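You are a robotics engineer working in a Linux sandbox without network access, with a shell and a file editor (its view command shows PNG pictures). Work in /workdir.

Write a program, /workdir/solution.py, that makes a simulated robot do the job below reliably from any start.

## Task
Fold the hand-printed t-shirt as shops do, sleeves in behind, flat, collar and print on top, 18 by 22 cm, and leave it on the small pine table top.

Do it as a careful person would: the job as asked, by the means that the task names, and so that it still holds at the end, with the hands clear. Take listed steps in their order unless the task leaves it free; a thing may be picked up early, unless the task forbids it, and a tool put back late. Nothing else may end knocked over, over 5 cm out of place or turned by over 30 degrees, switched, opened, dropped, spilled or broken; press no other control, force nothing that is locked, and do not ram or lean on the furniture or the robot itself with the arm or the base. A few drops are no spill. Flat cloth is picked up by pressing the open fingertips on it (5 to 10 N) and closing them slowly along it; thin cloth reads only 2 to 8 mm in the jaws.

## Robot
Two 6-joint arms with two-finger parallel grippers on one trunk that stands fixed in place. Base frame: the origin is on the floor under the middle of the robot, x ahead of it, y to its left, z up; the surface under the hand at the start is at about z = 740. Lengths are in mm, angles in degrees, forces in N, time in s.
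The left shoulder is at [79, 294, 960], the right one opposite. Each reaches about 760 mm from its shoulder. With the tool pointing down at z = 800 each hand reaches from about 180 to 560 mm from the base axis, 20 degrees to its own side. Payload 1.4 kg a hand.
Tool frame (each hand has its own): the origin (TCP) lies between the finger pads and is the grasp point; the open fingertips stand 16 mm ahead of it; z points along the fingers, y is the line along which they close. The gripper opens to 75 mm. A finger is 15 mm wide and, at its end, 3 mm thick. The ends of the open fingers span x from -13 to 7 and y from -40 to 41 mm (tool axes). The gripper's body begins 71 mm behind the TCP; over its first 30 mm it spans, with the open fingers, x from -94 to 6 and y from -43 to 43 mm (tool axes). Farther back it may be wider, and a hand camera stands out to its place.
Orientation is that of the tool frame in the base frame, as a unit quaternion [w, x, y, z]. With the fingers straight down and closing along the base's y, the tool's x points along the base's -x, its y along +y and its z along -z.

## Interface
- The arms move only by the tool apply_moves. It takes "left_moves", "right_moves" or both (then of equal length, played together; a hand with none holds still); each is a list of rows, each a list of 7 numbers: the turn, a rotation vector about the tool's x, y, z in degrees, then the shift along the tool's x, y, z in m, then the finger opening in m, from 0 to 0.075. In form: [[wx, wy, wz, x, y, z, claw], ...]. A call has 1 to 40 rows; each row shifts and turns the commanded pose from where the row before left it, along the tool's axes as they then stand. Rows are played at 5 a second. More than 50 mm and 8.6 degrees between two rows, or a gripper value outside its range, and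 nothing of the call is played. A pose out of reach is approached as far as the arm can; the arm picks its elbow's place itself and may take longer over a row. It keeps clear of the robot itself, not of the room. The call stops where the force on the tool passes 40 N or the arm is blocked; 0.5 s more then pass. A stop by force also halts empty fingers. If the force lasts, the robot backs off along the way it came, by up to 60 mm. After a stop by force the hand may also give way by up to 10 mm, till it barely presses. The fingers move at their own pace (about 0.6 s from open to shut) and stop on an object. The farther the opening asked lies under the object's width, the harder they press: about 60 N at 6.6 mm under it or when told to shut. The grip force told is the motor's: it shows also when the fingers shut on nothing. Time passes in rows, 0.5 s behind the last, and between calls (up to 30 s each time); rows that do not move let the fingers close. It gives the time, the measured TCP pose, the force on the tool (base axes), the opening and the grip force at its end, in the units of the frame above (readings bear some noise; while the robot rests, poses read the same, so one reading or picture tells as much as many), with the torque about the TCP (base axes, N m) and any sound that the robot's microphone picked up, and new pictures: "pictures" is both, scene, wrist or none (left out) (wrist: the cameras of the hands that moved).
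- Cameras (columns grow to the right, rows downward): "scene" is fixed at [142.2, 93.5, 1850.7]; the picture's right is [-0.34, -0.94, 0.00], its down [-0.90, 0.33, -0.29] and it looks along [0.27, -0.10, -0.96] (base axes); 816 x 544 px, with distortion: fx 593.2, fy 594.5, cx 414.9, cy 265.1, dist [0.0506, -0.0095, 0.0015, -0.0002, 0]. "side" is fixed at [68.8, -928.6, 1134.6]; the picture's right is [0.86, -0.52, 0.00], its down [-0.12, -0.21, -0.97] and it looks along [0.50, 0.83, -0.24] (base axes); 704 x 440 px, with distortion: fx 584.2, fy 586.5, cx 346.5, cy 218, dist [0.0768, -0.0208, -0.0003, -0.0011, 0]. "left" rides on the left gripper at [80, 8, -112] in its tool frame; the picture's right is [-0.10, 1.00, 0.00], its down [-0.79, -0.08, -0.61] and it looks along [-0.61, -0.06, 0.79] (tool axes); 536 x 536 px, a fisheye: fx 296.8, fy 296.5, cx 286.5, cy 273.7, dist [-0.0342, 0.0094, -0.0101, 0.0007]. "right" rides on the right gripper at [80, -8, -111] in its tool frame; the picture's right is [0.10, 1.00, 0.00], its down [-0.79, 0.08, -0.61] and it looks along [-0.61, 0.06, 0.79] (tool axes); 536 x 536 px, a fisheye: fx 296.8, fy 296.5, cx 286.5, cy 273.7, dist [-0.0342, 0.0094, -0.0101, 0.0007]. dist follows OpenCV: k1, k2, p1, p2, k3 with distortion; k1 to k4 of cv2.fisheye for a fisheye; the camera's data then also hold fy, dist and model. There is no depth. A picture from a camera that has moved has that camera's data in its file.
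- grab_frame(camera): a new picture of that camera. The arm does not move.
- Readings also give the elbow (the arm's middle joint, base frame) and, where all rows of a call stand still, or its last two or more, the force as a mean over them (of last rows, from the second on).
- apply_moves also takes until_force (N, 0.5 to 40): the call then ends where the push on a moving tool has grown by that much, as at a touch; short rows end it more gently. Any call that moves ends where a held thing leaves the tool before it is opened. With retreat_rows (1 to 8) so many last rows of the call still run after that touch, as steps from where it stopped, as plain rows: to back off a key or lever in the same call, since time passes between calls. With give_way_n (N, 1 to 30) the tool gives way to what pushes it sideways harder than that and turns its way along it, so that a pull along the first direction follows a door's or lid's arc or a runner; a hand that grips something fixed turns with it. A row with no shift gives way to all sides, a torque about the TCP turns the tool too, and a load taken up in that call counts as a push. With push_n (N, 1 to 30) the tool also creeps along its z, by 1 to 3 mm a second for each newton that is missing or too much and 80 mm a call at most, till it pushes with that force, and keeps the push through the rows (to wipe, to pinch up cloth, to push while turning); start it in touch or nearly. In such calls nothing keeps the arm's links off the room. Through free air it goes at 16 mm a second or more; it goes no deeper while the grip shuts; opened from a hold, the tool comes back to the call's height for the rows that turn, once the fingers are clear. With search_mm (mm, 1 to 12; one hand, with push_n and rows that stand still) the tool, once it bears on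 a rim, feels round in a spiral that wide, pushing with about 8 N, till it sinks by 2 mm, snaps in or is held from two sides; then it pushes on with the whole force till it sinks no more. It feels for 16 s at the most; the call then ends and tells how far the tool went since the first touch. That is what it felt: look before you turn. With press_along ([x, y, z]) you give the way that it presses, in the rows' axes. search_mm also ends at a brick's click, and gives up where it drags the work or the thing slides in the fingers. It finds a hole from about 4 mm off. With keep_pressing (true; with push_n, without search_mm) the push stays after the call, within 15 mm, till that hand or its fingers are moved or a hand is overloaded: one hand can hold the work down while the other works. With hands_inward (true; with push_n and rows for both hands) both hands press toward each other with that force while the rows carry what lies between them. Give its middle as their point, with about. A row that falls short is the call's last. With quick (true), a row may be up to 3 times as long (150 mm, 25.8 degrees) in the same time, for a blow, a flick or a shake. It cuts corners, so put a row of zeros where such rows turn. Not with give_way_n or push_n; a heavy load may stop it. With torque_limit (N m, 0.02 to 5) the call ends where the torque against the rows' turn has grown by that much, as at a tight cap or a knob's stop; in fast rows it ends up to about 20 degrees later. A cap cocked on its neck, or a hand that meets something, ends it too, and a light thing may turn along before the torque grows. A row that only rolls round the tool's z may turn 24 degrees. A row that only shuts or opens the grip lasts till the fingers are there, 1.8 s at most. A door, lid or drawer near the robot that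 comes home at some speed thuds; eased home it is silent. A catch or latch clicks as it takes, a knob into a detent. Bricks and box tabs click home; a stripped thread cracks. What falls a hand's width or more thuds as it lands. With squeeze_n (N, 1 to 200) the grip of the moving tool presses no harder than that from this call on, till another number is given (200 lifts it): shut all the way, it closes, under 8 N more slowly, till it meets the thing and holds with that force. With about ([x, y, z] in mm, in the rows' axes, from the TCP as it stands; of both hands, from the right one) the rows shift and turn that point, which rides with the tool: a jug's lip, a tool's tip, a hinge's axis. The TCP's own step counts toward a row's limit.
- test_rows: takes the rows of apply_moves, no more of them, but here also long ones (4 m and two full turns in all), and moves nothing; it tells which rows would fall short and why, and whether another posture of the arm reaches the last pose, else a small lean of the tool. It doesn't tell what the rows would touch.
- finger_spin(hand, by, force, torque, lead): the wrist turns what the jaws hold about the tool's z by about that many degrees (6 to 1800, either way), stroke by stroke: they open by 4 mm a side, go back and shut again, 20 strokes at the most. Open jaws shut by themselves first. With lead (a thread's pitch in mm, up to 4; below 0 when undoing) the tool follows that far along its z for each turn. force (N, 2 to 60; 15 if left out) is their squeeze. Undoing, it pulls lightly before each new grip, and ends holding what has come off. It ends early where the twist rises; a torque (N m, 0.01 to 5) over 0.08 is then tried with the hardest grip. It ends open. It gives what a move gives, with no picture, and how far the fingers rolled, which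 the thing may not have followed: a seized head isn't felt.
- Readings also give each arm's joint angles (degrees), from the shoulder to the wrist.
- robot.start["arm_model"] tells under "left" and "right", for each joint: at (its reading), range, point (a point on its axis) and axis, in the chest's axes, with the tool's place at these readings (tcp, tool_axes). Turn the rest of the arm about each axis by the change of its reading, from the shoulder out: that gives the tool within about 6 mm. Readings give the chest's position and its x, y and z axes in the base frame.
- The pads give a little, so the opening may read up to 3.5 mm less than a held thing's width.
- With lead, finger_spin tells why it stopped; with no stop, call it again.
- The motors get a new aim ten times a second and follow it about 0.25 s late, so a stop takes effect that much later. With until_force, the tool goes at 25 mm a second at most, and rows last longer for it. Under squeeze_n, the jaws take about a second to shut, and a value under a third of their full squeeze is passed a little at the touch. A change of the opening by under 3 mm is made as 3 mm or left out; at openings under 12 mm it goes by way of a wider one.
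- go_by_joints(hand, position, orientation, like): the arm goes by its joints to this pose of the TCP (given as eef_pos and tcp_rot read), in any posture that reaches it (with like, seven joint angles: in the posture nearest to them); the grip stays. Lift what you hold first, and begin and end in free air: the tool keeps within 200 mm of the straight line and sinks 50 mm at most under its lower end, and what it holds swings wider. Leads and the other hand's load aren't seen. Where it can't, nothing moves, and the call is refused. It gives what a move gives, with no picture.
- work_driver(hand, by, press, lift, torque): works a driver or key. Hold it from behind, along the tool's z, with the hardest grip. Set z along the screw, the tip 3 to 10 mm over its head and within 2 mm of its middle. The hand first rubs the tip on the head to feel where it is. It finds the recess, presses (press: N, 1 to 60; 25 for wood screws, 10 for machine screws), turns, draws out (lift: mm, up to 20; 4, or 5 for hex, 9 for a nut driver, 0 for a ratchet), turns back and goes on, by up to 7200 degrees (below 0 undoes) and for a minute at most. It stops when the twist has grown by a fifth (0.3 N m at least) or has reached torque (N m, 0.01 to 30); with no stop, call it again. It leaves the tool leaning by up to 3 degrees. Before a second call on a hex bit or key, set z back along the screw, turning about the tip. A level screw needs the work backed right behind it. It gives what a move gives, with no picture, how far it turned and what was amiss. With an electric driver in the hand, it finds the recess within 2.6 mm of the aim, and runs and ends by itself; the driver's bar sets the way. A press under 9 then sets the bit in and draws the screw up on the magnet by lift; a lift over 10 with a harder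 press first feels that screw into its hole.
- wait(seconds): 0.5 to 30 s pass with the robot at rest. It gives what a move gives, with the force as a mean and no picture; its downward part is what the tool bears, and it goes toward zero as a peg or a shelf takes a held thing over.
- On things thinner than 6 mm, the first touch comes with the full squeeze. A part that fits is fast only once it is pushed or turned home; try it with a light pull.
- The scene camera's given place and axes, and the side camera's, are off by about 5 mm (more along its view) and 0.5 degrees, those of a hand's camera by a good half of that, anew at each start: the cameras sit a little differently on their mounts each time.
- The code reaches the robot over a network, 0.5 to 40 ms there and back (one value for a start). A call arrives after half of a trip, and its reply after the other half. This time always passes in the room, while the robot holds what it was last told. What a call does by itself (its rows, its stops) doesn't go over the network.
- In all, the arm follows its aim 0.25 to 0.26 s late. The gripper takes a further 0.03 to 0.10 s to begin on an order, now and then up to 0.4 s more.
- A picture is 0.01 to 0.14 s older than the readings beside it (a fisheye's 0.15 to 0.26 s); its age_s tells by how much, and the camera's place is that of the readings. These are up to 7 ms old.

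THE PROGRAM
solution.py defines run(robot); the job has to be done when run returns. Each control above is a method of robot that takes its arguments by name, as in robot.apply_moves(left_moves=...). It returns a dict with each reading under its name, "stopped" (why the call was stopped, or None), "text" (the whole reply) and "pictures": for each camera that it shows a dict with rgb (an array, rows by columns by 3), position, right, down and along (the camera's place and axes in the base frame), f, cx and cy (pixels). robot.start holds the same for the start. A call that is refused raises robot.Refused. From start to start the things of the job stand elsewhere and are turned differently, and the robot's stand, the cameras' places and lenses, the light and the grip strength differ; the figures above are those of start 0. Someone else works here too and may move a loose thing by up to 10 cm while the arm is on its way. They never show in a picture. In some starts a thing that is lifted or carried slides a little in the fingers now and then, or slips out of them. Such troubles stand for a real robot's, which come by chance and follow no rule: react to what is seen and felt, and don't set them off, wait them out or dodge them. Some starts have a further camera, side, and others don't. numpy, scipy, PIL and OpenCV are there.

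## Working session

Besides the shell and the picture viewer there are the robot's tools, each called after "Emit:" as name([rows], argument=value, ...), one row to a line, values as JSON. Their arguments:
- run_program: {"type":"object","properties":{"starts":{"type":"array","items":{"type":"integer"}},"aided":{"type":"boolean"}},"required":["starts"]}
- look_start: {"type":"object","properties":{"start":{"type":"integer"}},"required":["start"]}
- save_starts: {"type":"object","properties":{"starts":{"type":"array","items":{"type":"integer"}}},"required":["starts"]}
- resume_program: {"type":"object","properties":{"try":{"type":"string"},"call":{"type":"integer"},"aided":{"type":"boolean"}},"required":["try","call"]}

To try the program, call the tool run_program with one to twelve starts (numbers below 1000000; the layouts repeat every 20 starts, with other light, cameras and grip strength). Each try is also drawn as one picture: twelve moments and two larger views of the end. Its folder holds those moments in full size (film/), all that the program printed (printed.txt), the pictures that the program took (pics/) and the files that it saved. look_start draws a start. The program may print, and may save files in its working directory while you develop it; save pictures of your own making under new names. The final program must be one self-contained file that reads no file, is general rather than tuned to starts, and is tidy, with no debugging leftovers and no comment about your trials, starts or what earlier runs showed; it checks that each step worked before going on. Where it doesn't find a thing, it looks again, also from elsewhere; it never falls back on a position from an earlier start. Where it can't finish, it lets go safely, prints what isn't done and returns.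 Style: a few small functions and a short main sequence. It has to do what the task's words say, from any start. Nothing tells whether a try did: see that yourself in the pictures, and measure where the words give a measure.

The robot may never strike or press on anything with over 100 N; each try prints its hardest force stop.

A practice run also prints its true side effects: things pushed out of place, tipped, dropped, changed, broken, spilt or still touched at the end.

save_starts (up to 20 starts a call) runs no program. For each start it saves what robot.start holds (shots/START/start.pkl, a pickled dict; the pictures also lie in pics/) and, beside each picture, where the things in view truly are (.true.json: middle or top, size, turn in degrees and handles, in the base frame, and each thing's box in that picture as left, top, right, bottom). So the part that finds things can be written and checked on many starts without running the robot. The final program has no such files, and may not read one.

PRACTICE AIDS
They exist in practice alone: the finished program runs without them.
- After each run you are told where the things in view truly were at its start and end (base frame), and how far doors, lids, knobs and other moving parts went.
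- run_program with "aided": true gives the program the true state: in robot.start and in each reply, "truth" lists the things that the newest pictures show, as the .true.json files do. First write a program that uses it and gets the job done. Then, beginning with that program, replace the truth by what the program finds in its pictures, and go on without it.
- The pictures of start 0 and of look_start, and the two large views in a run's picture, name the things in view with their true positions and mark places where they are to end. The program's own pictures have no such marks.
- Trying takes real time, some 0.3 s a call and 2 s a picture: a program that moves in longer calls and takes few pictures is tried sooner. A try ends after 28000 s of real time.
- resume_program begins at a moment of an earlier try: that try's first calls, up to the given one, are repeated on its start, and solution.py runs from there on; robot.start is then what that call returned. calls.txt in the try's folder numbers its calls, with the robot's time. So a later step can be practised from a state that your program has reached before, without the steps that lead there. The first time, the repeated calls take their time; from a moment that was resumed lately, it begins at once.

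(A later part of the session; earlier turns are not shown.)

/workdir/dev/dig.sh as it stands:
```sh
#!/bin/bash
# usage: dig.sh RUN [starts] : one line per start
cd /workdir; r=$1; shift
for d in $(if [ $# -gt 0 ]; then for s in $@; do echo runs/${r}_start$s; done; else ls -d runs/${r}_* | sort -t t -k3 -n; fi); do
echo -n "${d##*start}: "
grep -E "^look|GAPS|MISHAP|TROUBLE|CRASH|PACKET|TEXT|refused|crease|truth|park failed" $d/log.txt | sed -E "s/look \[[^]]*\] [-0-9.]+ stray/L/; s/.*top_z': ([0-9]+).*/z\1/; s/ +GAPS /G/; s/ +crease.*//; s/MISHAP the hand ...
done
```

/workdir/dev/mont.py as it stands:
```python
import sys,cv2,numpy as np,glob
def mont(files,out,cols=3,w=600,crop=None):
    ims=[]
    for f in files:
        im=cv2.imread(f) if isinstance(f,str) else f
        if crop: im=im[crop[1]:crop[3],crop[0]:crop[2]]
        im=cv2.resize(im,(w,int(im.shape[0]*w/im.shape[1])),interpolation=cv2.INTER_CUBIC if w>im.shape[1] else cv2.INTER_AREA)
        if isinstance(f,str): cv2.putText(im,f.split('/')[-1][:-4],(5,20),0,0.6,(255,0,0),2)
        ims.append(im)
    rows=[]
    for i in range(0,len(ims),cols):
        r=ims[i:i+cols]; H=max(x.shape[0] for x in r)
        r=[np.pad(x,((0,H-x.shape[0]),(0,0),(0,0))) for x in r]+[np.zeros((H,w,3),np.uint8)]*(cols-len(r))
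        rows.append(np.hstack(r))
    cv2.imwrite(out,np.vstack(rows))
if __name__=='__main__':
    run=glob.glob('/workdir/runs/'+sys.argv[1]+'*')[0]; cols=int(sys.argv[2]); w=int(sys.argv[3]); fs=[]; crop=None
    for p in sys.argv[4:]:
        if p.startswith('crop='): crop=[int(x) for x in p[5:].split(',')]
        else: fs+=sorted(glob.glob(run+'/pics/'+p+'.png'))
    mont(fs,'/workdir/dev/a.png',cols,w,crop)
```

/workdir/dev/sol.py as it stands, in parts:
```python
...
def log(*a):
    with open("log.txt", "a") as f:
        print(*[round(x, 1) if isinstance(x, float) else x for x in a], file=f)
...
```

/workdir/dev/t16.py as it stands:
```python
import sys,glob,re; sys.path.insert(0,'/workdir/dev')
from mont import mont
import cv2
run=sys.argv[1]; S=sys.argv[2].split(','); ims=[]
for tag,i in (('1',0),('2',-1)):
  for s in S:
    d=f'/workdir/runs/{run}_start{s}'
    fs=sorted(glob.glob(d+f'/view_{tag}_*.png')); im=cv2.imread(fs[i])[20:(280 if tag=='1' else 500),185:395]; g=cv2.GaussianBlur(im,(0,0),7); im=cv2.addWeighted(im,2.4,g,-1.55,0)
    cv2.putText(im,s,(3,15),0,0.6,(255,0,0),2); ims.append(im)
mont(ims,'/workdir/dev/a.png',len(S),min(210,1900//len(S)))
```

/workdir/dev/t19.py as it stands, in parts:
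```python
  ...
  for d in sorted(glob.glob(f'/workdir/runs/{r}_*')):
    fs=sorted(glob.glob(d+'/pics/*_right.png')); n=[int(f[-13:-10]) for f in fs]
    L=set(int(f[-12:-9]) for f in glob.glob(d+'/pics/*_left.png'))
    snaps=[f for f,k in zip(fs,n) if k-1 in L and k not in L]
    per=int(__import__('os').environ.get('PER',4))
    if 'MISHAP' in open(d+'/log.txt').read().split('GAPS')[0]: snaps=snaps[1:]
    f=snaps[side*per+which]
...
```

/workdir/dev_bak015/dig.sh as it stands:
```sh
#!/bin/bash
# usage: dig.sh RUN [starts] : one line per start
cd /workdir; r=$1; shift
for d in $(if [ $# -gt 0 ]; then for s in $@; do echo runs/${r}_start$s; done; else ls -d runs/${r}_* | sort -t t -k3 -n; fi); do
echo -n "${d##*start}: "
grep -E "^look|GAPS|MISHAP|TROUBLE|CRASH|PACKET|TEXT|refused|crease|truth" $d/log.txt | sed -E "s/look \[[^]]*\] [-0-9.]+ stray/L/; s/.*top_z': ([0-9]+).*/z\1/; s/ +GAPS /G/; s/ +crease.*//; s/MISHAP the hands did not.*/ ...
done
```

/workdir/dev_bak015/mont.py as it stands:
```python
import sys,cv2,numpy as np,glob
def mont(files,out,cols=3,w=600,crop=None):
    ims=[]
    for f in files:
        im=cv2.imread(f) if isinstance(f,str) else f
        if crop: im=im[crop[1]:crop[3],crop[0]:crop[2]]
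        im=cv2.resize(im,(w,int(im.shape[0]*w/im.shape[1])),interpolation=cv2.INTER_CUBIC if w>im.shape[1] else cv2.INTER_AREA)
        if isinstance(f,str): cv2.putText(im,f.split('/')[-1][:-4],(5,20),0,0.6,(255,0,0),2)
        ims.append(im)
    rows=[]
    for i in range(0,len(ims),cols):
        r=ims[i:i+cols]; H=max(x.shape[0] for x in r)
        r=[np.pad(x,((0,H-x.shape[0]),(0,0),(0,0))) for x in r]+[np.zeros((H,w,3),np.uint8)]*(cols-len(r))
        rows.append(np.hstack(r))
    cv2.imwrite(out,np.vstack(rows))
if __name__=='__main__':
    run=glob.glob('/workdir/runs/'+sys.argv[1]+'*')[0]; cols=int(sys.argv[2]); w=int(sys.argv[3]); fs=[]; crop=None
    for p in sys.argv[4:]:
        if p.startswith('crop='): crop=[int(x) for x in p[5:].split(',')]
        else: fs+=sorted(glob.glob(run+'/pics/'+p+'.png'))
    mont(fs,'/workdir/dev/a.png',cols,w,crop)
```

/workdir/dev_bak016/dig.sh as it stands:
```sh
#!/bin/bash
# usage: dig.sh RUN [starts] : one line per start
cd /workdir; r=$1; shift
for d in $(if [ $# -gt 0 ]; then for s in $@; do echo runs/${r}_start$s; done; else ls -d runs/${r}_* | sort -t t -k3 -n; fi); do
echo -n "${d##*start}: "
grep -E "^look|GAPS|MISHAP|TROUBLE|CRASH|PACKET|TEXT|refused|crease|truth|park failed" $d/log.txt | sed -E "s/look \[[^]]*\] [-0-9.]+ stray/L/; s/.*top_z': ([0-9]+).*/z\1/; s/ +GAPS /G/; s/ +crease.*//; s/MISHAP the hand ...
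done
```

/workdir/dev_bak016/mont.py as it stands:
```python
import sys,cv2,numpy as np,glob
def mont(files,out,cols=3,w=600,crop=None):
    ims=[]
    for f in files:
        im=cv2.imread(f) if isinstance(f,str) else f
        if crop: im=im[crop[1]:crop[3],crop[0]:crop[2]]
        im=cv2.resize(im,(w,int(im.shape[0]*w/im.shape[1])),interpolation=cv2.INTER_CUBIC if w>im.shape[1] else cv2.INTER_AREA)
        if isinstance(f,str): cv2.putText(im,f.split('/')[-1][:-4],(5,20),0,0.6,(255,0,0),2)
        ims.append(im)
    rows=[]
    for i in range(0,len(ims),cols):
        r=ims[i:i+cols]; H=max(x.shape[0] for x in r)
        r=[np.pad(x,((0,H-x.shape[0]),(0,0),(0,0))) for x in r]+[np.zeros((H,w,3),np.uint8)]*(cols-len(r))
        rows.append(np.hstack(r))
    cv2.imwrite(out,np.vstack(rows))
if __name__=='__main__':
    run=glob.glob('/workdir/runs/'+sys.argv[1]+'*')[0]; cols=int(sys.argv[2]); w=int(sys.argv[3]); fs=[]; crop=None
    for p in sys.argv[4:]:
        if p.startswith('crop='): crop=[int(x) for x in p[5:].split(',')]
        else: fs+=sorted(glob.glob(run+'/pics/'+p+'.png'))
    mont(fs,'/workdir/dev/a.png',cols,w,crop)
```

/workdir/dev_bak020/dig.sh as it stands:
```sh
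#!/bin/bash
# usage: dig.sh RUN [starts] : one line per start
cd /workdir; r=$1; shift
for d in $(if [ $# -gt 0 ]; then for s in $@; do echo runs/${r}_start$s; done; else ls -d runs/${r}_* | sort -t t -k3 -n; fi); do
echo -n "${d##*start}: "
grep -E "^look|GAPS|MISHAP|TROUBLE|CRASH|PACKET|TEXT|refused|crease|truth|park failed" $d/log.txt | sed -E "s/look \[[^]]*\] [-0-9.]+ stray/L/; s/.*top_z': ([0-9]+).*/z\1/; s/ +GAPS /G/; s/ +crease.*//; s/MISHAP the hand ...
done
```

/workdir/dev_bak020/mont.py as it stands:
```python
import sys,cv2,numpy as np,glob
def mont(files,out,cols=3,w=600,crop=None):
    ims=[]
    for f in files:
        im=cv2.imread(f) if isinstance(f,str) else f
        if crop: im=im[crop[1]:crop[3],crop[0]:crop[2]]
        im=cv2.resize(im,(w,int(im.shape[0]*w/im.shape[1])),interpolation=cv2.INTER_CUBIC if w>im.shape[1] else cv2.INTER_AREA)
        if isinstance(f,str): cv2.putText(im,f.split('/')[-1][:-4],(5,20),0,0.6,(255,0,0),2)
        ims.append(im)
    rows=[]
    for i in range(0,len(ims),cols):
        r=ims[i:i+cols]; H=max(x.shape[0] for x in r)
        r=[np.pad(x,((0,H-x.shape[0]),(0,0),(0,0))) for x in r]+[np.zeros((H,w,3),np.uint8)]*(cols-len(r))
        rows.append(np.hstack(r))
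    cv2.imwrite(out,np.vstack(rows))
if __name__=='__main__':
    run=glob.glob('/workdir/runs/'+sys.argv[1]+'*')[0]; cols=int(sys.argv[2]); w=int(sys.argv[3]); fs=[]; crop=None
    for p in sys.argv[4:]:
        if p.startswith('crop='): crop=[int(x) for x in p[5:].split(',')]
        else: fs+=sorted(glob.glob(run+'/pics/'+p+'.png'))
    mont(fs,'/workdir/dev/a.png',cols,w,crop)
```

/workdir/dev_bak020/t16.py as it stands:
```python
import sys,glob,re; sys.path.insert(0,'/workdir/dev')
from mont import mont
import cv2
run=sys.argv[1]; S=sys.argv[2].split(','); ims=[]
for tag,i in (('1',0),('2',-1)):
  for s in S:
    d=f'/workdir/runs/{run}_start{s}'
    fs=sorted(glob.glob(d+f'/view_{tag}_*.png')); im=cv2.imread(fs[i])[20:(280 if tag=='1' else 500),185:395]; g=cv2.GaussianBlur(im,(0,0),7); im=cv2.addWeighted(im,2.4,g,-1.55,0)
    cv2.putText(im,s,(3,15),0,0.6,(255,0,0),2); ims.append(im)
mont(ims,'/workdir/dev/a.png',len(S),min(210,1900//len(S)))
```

Emit:
run_program(starts=[20,28,30,37,22,21,38,35,29,33,34,39], aided=true)

```text
start 20: the program ran to its end; ended at 116 s after 98 calls; force stops 0; side effects: none; picture: runs/022_start20/film.png
truly, at the start (base frame, mm): small pine table top top [520.0, -39.0, 740.0], turned -90.0 degrees; hand-printed t-shirt middle [479.0, -14.0, 742.0], its own corners (two of the hem, then the upper outer ends) [[226.0, -145.0, 742.0], [274.0, 184.0, 742.0], [629.0, 219.0, 743.0], [556.0, -280.0, 743.0]], the middle of its top edge [680.0, -43.0, 742.0], 100% lying open
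truly, at the end (base frame, mm): small pine table top top [520.0, -39.0, 740.0], turned -90.0 degrees; hand-printed t-shirt middle [333.0, -113.0, 748.0], its own corners (two of the hem, then the upper outer ends) [[315.0, 102.0, 756.0], [349.0, 105.0, 762.0], [271.0, -205.0, 759.0], [390.0, -205.0, 755.0]], the middle of its top edge [339.0, -315.0, 742.0], 52% lying open; red boat layer middle [345.0, -550.0, 791.0], turned -90.0 degrees; green dune layer middle [388.0, -549.0, 791.0], turned -90.0 degrees; yellow sky layer middle [429.0, -550.0, 791.0], turned -90.0 degrees; blue wave layer middle [471.0, -550.0, 791.0], turned -90.0 degrees; layer stand middle [450.0, -550.0, 751.0], turned -90.0 degrees; white window layer middle [511.0, -549.0, 791.0], turned -90.0 degrees; tunnel card plinth middle [425.0, -739.0, 750.0], turned -90.0 degrees; purple cliff layer middle [555.0, -549.0, 791.0], turned -90.0 degrees

start 28: the program ran to its end; ended at 137 s after 117 calls; force stops 0; side effects: none; picture: runs/022_start28/film.png
truly, at the start (base frame, mm): small pine table top top [570.0, -139.0, 740.0], turned -90.0 degrees; hand-printed t-shirt middle [557.0, -195.0, 742.0], its own corners (two of the hem, then the upper outer ends) [[336.0, -375.0, 742.0], [316.0, -43.0, 742.0], [656.0, 64.0, 743.0], [687.0, -439.0, 743.0]], the middle of its top edge [760.0, -182.0, 742.0], 100% lying open; red boat layer middle [395.0, -650.0, 791.0], turned -90.0 degrees; green dune layer middle [438.0, -649.0, 791.0], turned -90.0 degrees; yellow sky layer middle [479.0, -650.0, 791.0], turned -90.0 degrees; blue wave layer middle [521.0, -650.0, 791.0], turned -90.0 degrees
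truly, at the end (base frame, mm): small pine table top top [570.0, -139.0, 740.0], turned -90.0 degrees; hand-printed t-shirt middle [341.0, -105.0, 747.0], its own corners (two of the hem, then the upper outer ends) [[304.0, 121.0, 752.0], [360.0, 116.0, 757.0], [278.0, -207.0, 760.0], [390.0, -209.0, 750.0]], the middle of its top edge [346.0, -307.0, 742.0], 54% lying open; red boat layer middle [395.0, -650.0, 791.0], turned -90.0 degrees; green dune layer middle [438.0, -649.0, 791.0], turned -90.0 degrees; yellow sky layer middle [479.0, -650.0, 791.0], turned -90.0 degrees; blue wave layer middle [521.0, -650.0, 791.0], turned -90.0 degrees; layer stand middle [500.0, -650.0, 751.0], turned -90.0 degrees; white window layer middle [561.0, -649.0, 791.0], turned -90.0 degrees
Trying again: a hand did not catch the cloth.

start 30: the program ran to its end; ended at 120 s after 98 calls; force stops 0; side effects: none; picture: runs/022_start30/film.png
truly, at the start (base frame, mm): small pine table top top [470.0, -89.0, 740.0], turned -90.0 degrees; hand-printed t-shirt middle [493.0, -71.0, 742.0], its own corners (two of the hem, then the upper outer ends) [[270.0, -248.0, 742.0], [254.0, 85.0, 742.0], [596.0, 187.0, 743.0], [620.0, -317.0, 743.0]], the middle of its top edge [696.0, -61.0, 742.0], 100% lying open
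truly, at the end (base frame, mm): small pine table top top [470.0, -89.0, 740.0], turned -90.0 degrees; hand-printed t-shirt middle [326.0, -125.0, 747.0], its own corners (two of the hem, then the upper outer ends) [[300.0, 87.0, 755.0], [386.0, 86.0, 758.0], [295.0, -211.0, 756.0], [387.0, -230.0, 745.0]], the middle of its top edge [330.0, -324.0, 742.0], 52% lying open; red boat layer middle [295.0, -599.0, 791.0], turned -90.0 degrees; green dune layer middle [339.0, -599.0, 791.0], turned -90.0 degrees; yellow sky layer middle [379.0, -599.0, 791.0], turned -90.0 degrees; blue wave layer middle [421.0, -599.0, 791.0], turned -90.0 degrees; layer stand middle [400.0, -599.0, 751.0], turned -90.0 degrees; white window layer middle [461.0, -599.0, 791.0], turned -90.0 degrees; purple cliff layer middle [505.0, -599.0, 791.0], turned -90.0 degrees; tunnel card plinth middle [375.0, -789.0, 750.0], turned -90.0 degrees

start 37: the program ran to its end; ended at 111 s after 90 calls; force stops 0; side effects: none; picture: runs/022_start37/film.png
truly, at the start (base frame, mm): small pine table top top [520.0, -89.0, 740.0], turned -90.0 degrees; hand-printed t-shirt middle [515.0, -79.0, 742.0], its own corners (two of the hem, then the upper outer ends) [[336.0, -301.0, 742.0], [247.0, 20.0, 742.0], [559.0, 194.0, 743.0], [693.0, -292.0, 743.0]], the middle of its top edge [710.0, -25.0, 742.0], 100% lying open
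truly, at the end (base frame, mm): small pine table top top [520.0, -89.0, 740.0], turned -90.0 degrees; hand-printed t-shirt middle [333.0, -116.0, 747.0], its own corners (two of the hem, then the upper outer ends) [[302.0, 112.0, 755.0], [347.0, 104.0, 757.0], [275.0, -221.0, 754.0], [382.0, -211.0, 748.0]], the middle of its top edge [325.0, -318.0, 742.0], 52% lying open; red boat layer middle [345.0, -600.0, 791.0], turned -90.0 degrees; green dune layer middle [388.0, -599.0, 791.0], turned -90.0 degrees; yellow sky layer middle [429.0, -600.0, 791.0], turned -90.0 degrees; blue wave layer middle [471.0, -600.0, 791.0], turned -90.0 degrees; layer stand middle [450.0, -600.0, 751.0], turned -90.0 degrees; white window layer middle [511.0, -599.0, 791.0], turned -90.0 degrees; purple cliff layer middle [555.0, -599.0, 791.0], turned -90.0 degrees; tunnel card plinth middle [425.0, -789.0, 750.0], turned -90.0 degrees

start 22: the program ran to its end; ended at 105 s after 87 calls; force stops 0; side effects: none; picture: runs/022_start22/film.png
truly, at the start (base frame, mm): small pine table top top [570.0, -189.0, 740.0], turned -90.0 degrees; hand-printed t-shirt middle [563.0, -212.0, 742.0], its own corners (two of the hem, then the upper outer ends) [[349.0, -401.0, 742.0], [316.0, -69.0, 742.0], [653.0, 50.0, 743.0], [702.0, -452.0, 743.0]], the middle of its top edge [765.0, -193.0, 742.0], 100% lying open
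truly, at the end (base frame, mm): small pine table top top [570.0, -189.0, 740.0], turned -90.0 degrees; hand-printed t-shirt middle [352.0, -111.0, 748.0], its own corners (two of the hem, then the upper outer ends) [[334.0, 119.0, 758.0], [374.0, 114.0, 758.0], [332.0, -241.0, 765.0], [382.0, -219.0, 756.0]], the middle of its top edge [343.0, -311.0, 742.0], 51% lying open; red boat layer middle [395.0, -700.0, 791.0], turned -90.0 degrees; green dune layer middle [438.0, -699.0, 791.0], turned -90.0 degrees; yellow sky layer middle [479.0, -700.0, 791.0], turned -90.0 degrees; blue wave layer middle [521.0, -700.0, 791.0], turned -90.0 degrees; layer stand middle [500.0, -700.0, 751.0], turned -90.0 degrees

start 21: the program ran to its end; ended at 129 s after 109 calls; force stops 0; side effects: none; picture: runs/022_start21/film.png
truly, at the start (base frame, mm): small pine table top top [470.0, -139.0, 740.0], turned -90.0 degrees; hand-printed t-shirt middle [438.0, -157.0, 742.0], its own corners (two of the hem, then the upper outer ends) [[210.0, -327.0, 742.0], [204.0, 6.0, 742.0], [549.0, 97.0, 742.0], [557.0, -407.0, 742.0]], the middle of its top edge [641.0, -153.0, 742.0], 100% lying open
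truly, at the end (base frame, mm): small pine table top top [470.0, -139.0, 740.0], turned -90.0 degrees; hand-printed t-shirt middle [336.0, -111.0, 747.0], its own corners (two of the hem, then the upper outer ends) [[303.0, 118.0, 757.0], [367.0, 104.0, 756.0], [302.0, -207.0, 764.0], [382.0, -206.0, 749.0]], the middle of its top edge [322.0, -312.0, 742.0], 55% lying open; red boat layer middle [295.0, -650.0, 791.0], turned -90.0 degrees; green dune layer middle [338.0, -649.0, 791.0], turned -90.0 degrees; yellow sky layer middle [379.0, -650.0, 791.0], turned -90.0 degrees; blue wave layer middle [421.0, -650.0, 791.0], turned -90.0 degrees; layer stand middle [400.0, -650.0, 751.0], turned -90.0 degrees; white window layer middle [461.0, -649.0, 791.0], turned -90.0 degrees; purple cliff layer middle [505.0, -649.0, 791.0], turned -90.0 degrees; tunnel card plinth middle [375.0, -839.0, 750.0], turned -90.0 degrees
Trying again: a hand did not catch the cloth.

start 38: the program ran to its end; ended at 131 s after 118 calls; force stops 0; side effects: none; picture: runs/022_start38/film.png
truly, at the start (base frame, mm): small pine table top top [470.0, -39.0, 740.0], turned -90.0 degrees; hand-printed t-shirt middle [475.0, -94.0, 742.0], its own corners (two of the hem, then the upper outer ends) [[250.0, -269.0, 742.0], [237.0, 63.0, 742.0], [580.0, 163.0, 743.0], [600.0, -341.0, 743.0]], the middle of its top edge [678.0, -86.0, 742.0], 100% lying open
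truly, at the end (base frame, mm): small pine table top top [470.0, -39.0, 740.0], turned -90.0 degrees; hand-printed t-shirt middle [316.0, -117.0, 746.0], its own corners (two of the hem, then the upper outer ends) [[285.0, 106.0, 757.0], [330.0, 104.0, 758.0], [256.0, -219.0, 765.0], [373.0, -221.0, 752.0]], the middle of its top edge [320.0, -319.0, 742.0], 52% lying open; red boat layer middle [295.0, -550.0, 791.0], turned -90.0 degrees; green dune layer middle [338.0, -549.0, 791.0], turned -90.0 degrees; yellow sky layer middle [379.0, -550.0, 791.0], turned -90.0 degrees; blue wave layer middle [421.0, -550.0, 791.0], turned -90.0 degrees; layer stand middle [400.0, -550.0, 751.0], turned -90.0 degrees; white window layer middle [461.0, -549.0, 791.0], turned -90.0 degrees; purple cliff layer middle [505.0, -549.0, 791.0], turned -90.0 degrees; tunnel card plinth middle [375.0, -739.0, 750.0], turned -90.0 degrees

start 35: the program ran to its end; ended at 116 s after 91 calls; force stops 0; side effects: none; picture: runs/022_start35/film.png
truly, at the start (base frame, mm): small pine table top top [470.0, 11.0, 740.0], turned -90.0 degrees; hand-printed t-shirt middle [478.0, 11.0, 742.0], its own corners (two of the hem, then the upper outer ends) [[304.0, -215.0, 742.0], [208.0, 104.0, 742.0], [516.0, 286.0, 743.0], [660.0, -198.0, 743.0]], the middle of its top edge [672.0, 69.0, 742.0], 100% lying open
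truly, at the end (base frame, mm): small pine table top top [470.0, 11.0, 740.0], turned -90.0 degrees; hand-printed t-shirt middle [323.0, -117.0, 748.0], its own corners (two of the hem, then the upper outer ends) [[301.0, 113.0, 758.0], [350.0, 100.0, 764.0], [293.0, -230.0, 775.0], [338.0, -216.0, 757.0]], the middle of its top edge [317.0, -317.0, 742.0], 51% lying open; red boat layer middle [295.0, -499.0, 791.0], turned -90.0 degrees; green dune layer middle [339.0, -499.0, 791.0], turned -90.0 degrees; yellow sky layer middle [379.0, -499.0, 791.0], turned -90.0 degrees; blue wave layer middle [421.0, -499.0, 791.0], turned -90.0 degrees; layer stand middle [400.0, -499.0, 751.0], turned -90.0 degrees; white window layer middle [461.0, -499.0, 791.0], turned -90.0 degrees; tunnel card plinth middle [375.0, -689.0, 750.0], turned -90.0 degrees; purple cliff layer middle [505.0, -499.0, 791.0], turned -90.0 degrees

start 29: the program ran to its end; ended at 106 s after 89 calls; force stops 0; side effects: none; picture: runs/022_start29/film.png
truly, at the start (base frame, mm): small pine table top top [420.0, -39.0, 740.0], turned -90.0 degrees; hand-printed t-shirt middle [437.0, -2.0, 742.0], its own corners (two of the hem, then the upper outer ends) [[195.0, -152.0, 742.0], [218.0, 180.0, 742.0], [569.0, 242.0, 743.0], [534.0, -262.0, 743.0]], the middle of its top edge [639.0, -16.0, 742.0], 100% lying open
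truly, at the end (base frame, mm): small pine table top top [420.0, -39.0, 740.0], turned -90.0 degrees; hand-printed t-shirt middle [335.0, -129.0, 748.0], its own corners (two of the hem, then the upper outer ends) [[314.0, 98.0, 758.0], [368.0, 93.0, 764.0], [292.0, -233.0, 770.0], [363.0, -221.0, 755.0]], the middle of its top edge [332.0, -329.0, 742.0], 49% lying open; red boat layer middle [245.0, -549.0, 791.0], turned -90.0 degrees; green dune layer middle [289.0, -549.0, 791.0], turned -90.0 degrees; yellow sky layer middle [329.0, -549.0, 791.0], turned -90.0 degrees; blue wave layer middle [371.0, -549.0, 791.0], turned -90.0 degrees; layer stand middle [350.0, -549.0, 751.0], turned -90.0 degrees; white window layer middle [411.0, -549.0, 791.0], turned -90.0 degrees; purple cliff layer middle [455.0, -549.0, 791.0], turned -90.0 degrees; tunnel card plinth middle [325.0, -739.0, 750.0], turned -90.0 degrees

start 33: the program ran to its end; ended at 115 s after 97 calls; force stops 0; side effects: none; picture: runs/022_start33/film.png
truly, at the start (base frame, mm): small pine table top top [470.0, -89.0, 740.0], turned -90.0 degrees; hand-printed t-shirt middle [496.0, -114.0, 742.0], its own corners (two of the hem, then the upper outer ends) [[301.0, -322.0, 742.0], [237.0, 5.0, 742.0], [560.0, 156.0, 743.0], [657.0, -339.0, 743.0]], the middle of its top edge [695.0, -74.0, 742.0], 100% lying open
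truly, at the end (base frame, mm): small pine table top top [470.0, -89.0, 740.0], turned -90.0 degrees; hand-printed t-shirt middle [327.0, -118.0, 747.0], its own corners (two of the hem, then the upper outer ends) [[316.0, 98.0, 756.0], [350.0, 103.0, 758.0], [263.0, -221.0, 759.0], [385.0, -214.0, 751.0]], the middle of its top edge [320.0, -320.0, 742.0], 53% lying open; red boat layer middle [295.0, -600.0, 791.0], turned -90.0 degrees; green dune layer middle [338.0, -599.0, 791.0], turned -90.0 degrees; yellow sky layer middle [379.0, -600.0, 791.0], turned -90.0 degrees; blue wave layer middle [421.0, -600.0, 791.0], turned -90.0 degrees; layer stand middle [400.0, -600.0, 751.0], turned -90.0 degrees; white window layer middle [461.0, -599.0, 791.0], turned -90.0 degrees; purple cliff layer middle [505.0, -599.0, 791.0], turned -90.0 degrees; tunnel card plinth middle [375.0, -789.0, 750.0], turned -90.0 degrees

start 34: the program ran to its end; ended at 118 s after 98 calls; force stops 0; side effects: none; picture: runs/022_start34/film.png
truly, at the start (base frame, mm): small pine table top top [470.0, -39.0, 740.0], turned -90.0 degrees; hand-printed t-shirt middle [475.0, -9.0, 742.0], its own corners (two of the hem, then the upper outer ends) [[295.0, -231.0, 742.0], [208.0, 91.0, 742.0], [519.0, 264.0, 743.0], [652.0, -223.0, 743.0]], the middle of its top edge [671.0, 44.0, 742.0], 100% lying open
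truly, at the end (base frame, mm): small pine table top top [470.0, -39.0, 740.0], turned -90.0 degrees; hand-printed t-shirt middle [342.0, -114.0, 747.0], its own corners (two of the hem, then the upper outer ends) [[303.0, 116.0, 758.0], [337.0, 95.0, 757.0], [299.0, -220.0, 763.0], [411.0, -207.0, 750.0]], the middle of its top edge [330.0, -315.0, 742.0], 52% lying open; red boat layer middle [295.0, -550.0, 791.0], turned -90.0 degrees; green dune layer middle [338.0, -549.0, 791.0], turned -90.0 degrees; yellow sky layer middle [379.0, -550.0, 791.0], turned -90.0 degrees; blue wave layer middle [421.0, -550.0, 791.0], turned -90.0 degrees; layer stand middle [400.0, -550.0, 751.0], turned -90.0 degrees; white window layer middle [461.0, -549.0, 791.0], turned -90.0 degrees; purple cliff layer middle [505.0, -549.0, 791.0], turned -90.0 degrees; tunnel card plinth middle [375.0, -739.0, 750.0], turned -90.0 degrees

start 39: the program ran to its end; ended at 118 s after 98 calls; force stops 0; side effects: none; picture: runs/022_start39/film.png
truly, at the start (base frame, mm): small pine table top top [420.0, -139.0, 740.0], turned -90.0 degrees; hand-printed t-shirt middle [440.0, -186.0, 742.0], its own corners (two of the hem, then the upper outer ends) [[171.0, -282.0, 742.0], [263.0, 38.0, 742.0], [620.0, 25.0, 743.0], [481.0, -460.0, 743.0]], the middle of its top edge [635.0, -242.0, 742.0], 100% lying open
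truly, at the end (base frame, mm): small pine table top top [420.0, -139.0, 740.0], turned -90.0 degrees; hand-printed t-shirt middle [330.0, -113.0, 747.0], its own corners (two of the hem, then the upper outer ends) [[298.0, 113.0, 756.0], [310.0, 93.0, 750.0], [268.0, -223.0, 759.0], [399.0, -205.0, 752.0]], the middle of its top edge [331.0, -314.0, 742.0], 49% lying open; red boat layer middle [245.0, -650.0, 791.0], turned -90.0 degrees; green dune layer middle [288.0, -649.0, 791.0], turned -90.0 degrees; yellow sky layer middle [329.0, -650.0, 791.0], turned -90.0 degrees; blue wave layer middle [371.0, -650.0, 791.0], turned -90.0 degrees; layer stand middle [350.0, -650.0, 751.0], turned -90.0 degrees; white window layer middle [411.0, -649.0, 791.0], turned -90.0 degrees; purple cliff layer middle [455.0, -649.0, 791.0], turned -90.0 degrees; tunnel card plinth middle [325.0, -839.0, 750.0], turned -90.0 degrees
```

```bash
cd /workdir; bash dev/dig.sh 022 20 28 30 37 22 21 38 35 29 33 34 39; python3 dev/t16.py 022 20,28,30,37,22,21,38,35,29,33,34,39
```

```text
20: L 3.6  G[4 2.4]  L 5 [82 93 95 92 88] L 3 [88 92 91 91 90] G[1 2.6]  L 7 [171 181 181 178 167] 

28: L 5.0  G[2 2.1]  L 5 [92 100 98 96 95] L 2 [100 98 96 95 95] G[3 0.0] MISHAP a hand did not catch the cloth L 9 [93 96 94 91 89] G[2 1.8]  L 5 [185 191 191 187 181] 

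30: L 4.2  G[4 2.6]  L 6 [76 85 90 88 85] L 3 [81 84 85 86 85] G[2 2.1]  L 11 [156 180 188 185 178] 

37: L 12.3  G[4 1.4]  L 4 [87 90 86 85 84] L 3 [89 87 84 84 83] G[2 2.4]  L 4 [178 183 182 180 172] 

22: L 3.8  G[2 2.4]  L 4 [84 86 86 83 82] L 1 [90 89 88 87 87] G[4 1.2]  L 3 [173 176 176 174 168] 

21: L 7.1  G[4 1.6]  L 5 [87 92 90 88 87] L 2 [90 90 88 86 87] G[3 0.6] MISHAP a hand did not catch the cloth L 6 [83 85 86 83 83] G[2 1.2]  L 4 [188 191 196 191 184] 

38: L 5.6  G[3 2.8]  L 4 [88 93 93 91 89] L 4 [91 92 91 90 89] G[2 2.9]  L 6 [171 180 177 173 167] 

35: L 4.1  G[4 2.6]  L 5 [90 91 89 87 84] L 2 [88 86 85 84 84] G[2 2.6]  L 4 [175 177 176 173 166] 

29: L 5.0  G[3 2.4]  L 4 [87 90 89 87 85] L 5 [90 88 86 86 86] G[4 2.8]  L 4 [168 174 173 173 166] 

33: L 5.0  G[4 1.9]  L 7 [75 88 92 87 82] L 4 [79 87 88 86 83] G[3 3.5]  L 5 [167 183 185 178 169] 

34: L 7.4  G[4 2.0]  L 6 [89 88 84 82 80] L 5 [93 88 83 82 81] G[3 1.6]  L 8 [173 184 186 187 182] 

39: L 4.4  G[4 2.0]  L 6 [88 92 90 86 82] L 3 [87 87 86 84 82] G[3 2.0]  L 7 [153 167 174 174 167] 
```

View /workdir/dev/a.png

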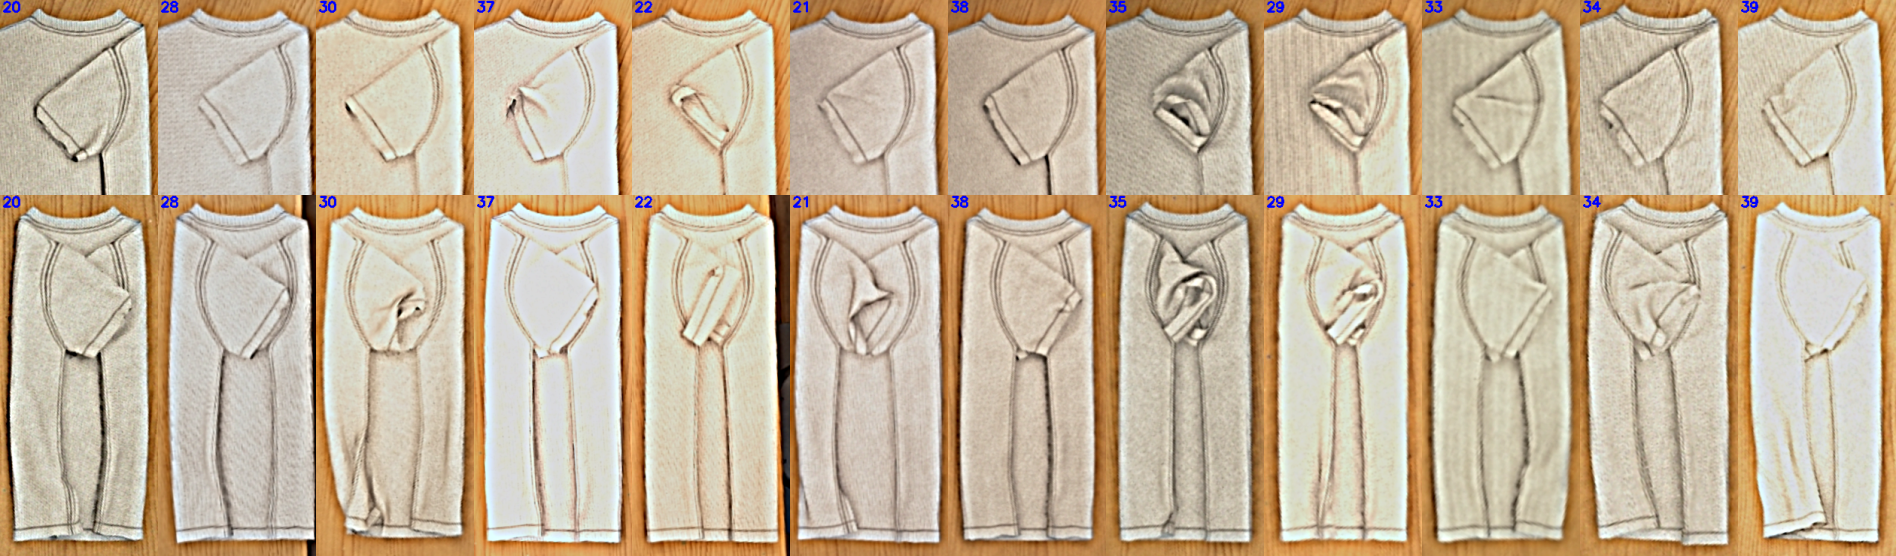

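```bash
cd /workdir; cat > dev/t20.py <<'E'
# hand pictures at snaps: t20.py run starts hand side which,which [per]
import sys,glob,cv2,numpy as np,re
sys.path.insert(0,'/workdir/dev')
from mont import mont
run,S,hand=sys.argv[1:4]; S=S.split(','); rows=[tuple(map(int,x.split(':'))) for x in sys.argv[4].split(',')]; per=int(sys.argv[5]); ims=[]
for side,which in rows:
  for s in S:
    d=f'/workdir/runs/{run}_start{s}'
    R=set(int(f[-13:-10]) for f in glob.glob(d+'/pics/*_right.png')); L=set(int(f[-12:-9]) for f in glob.glob(d+'/pics/*_left.png'))
    snaps=[k for k in sorted(R) if k-1 in L and k not in L]
    ev=[]
    for l in open(d+'/log.txt'):
        if 'GAPS' in l: ev.append('G')
        if l.startswith('MISHAP'): ev.append('M')
    good=[];i=0
    for j,e in enumerate(ev):
        if e=='M' or (j+1<len(ev) and ev[j+1]=='M'): i+=1
        else: good.append(i); i+=per
    try: k=snaps[good[side]+which]
    except IndexError: ims.append(np.zeros((9,9,3),np.uint8)); continue
    f=d+'/pics/%03d_%s.png'%(k-(hand=='left'),hand)
    im=cv2.imread(f)[50:400,90:440]; g=cv2.GaussianBlur(im,(0,0),8); im=cv2.addWeighted(im,2.0,g,-1.15,0)
    cv2.putText(im,'%s %d:%d'%(s,side,which),(4,20),0,0.7,(255,0,0),2); ims.append(im)
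mont(ims,'/workdir/dev/a.png',len(S),min(290,1900//len(S)))
E
python3 dev/t20.py 022 20,28,30,33,34,39 right 0:0,0:1,1:0,1:1,1:2 3; cp dev/a.png dev/b.png; python3 dev/t20.py 022 20,28,30,33,34,39 left 0:1,0:2,1:1,1:2 3
```

```text
(no output)
```

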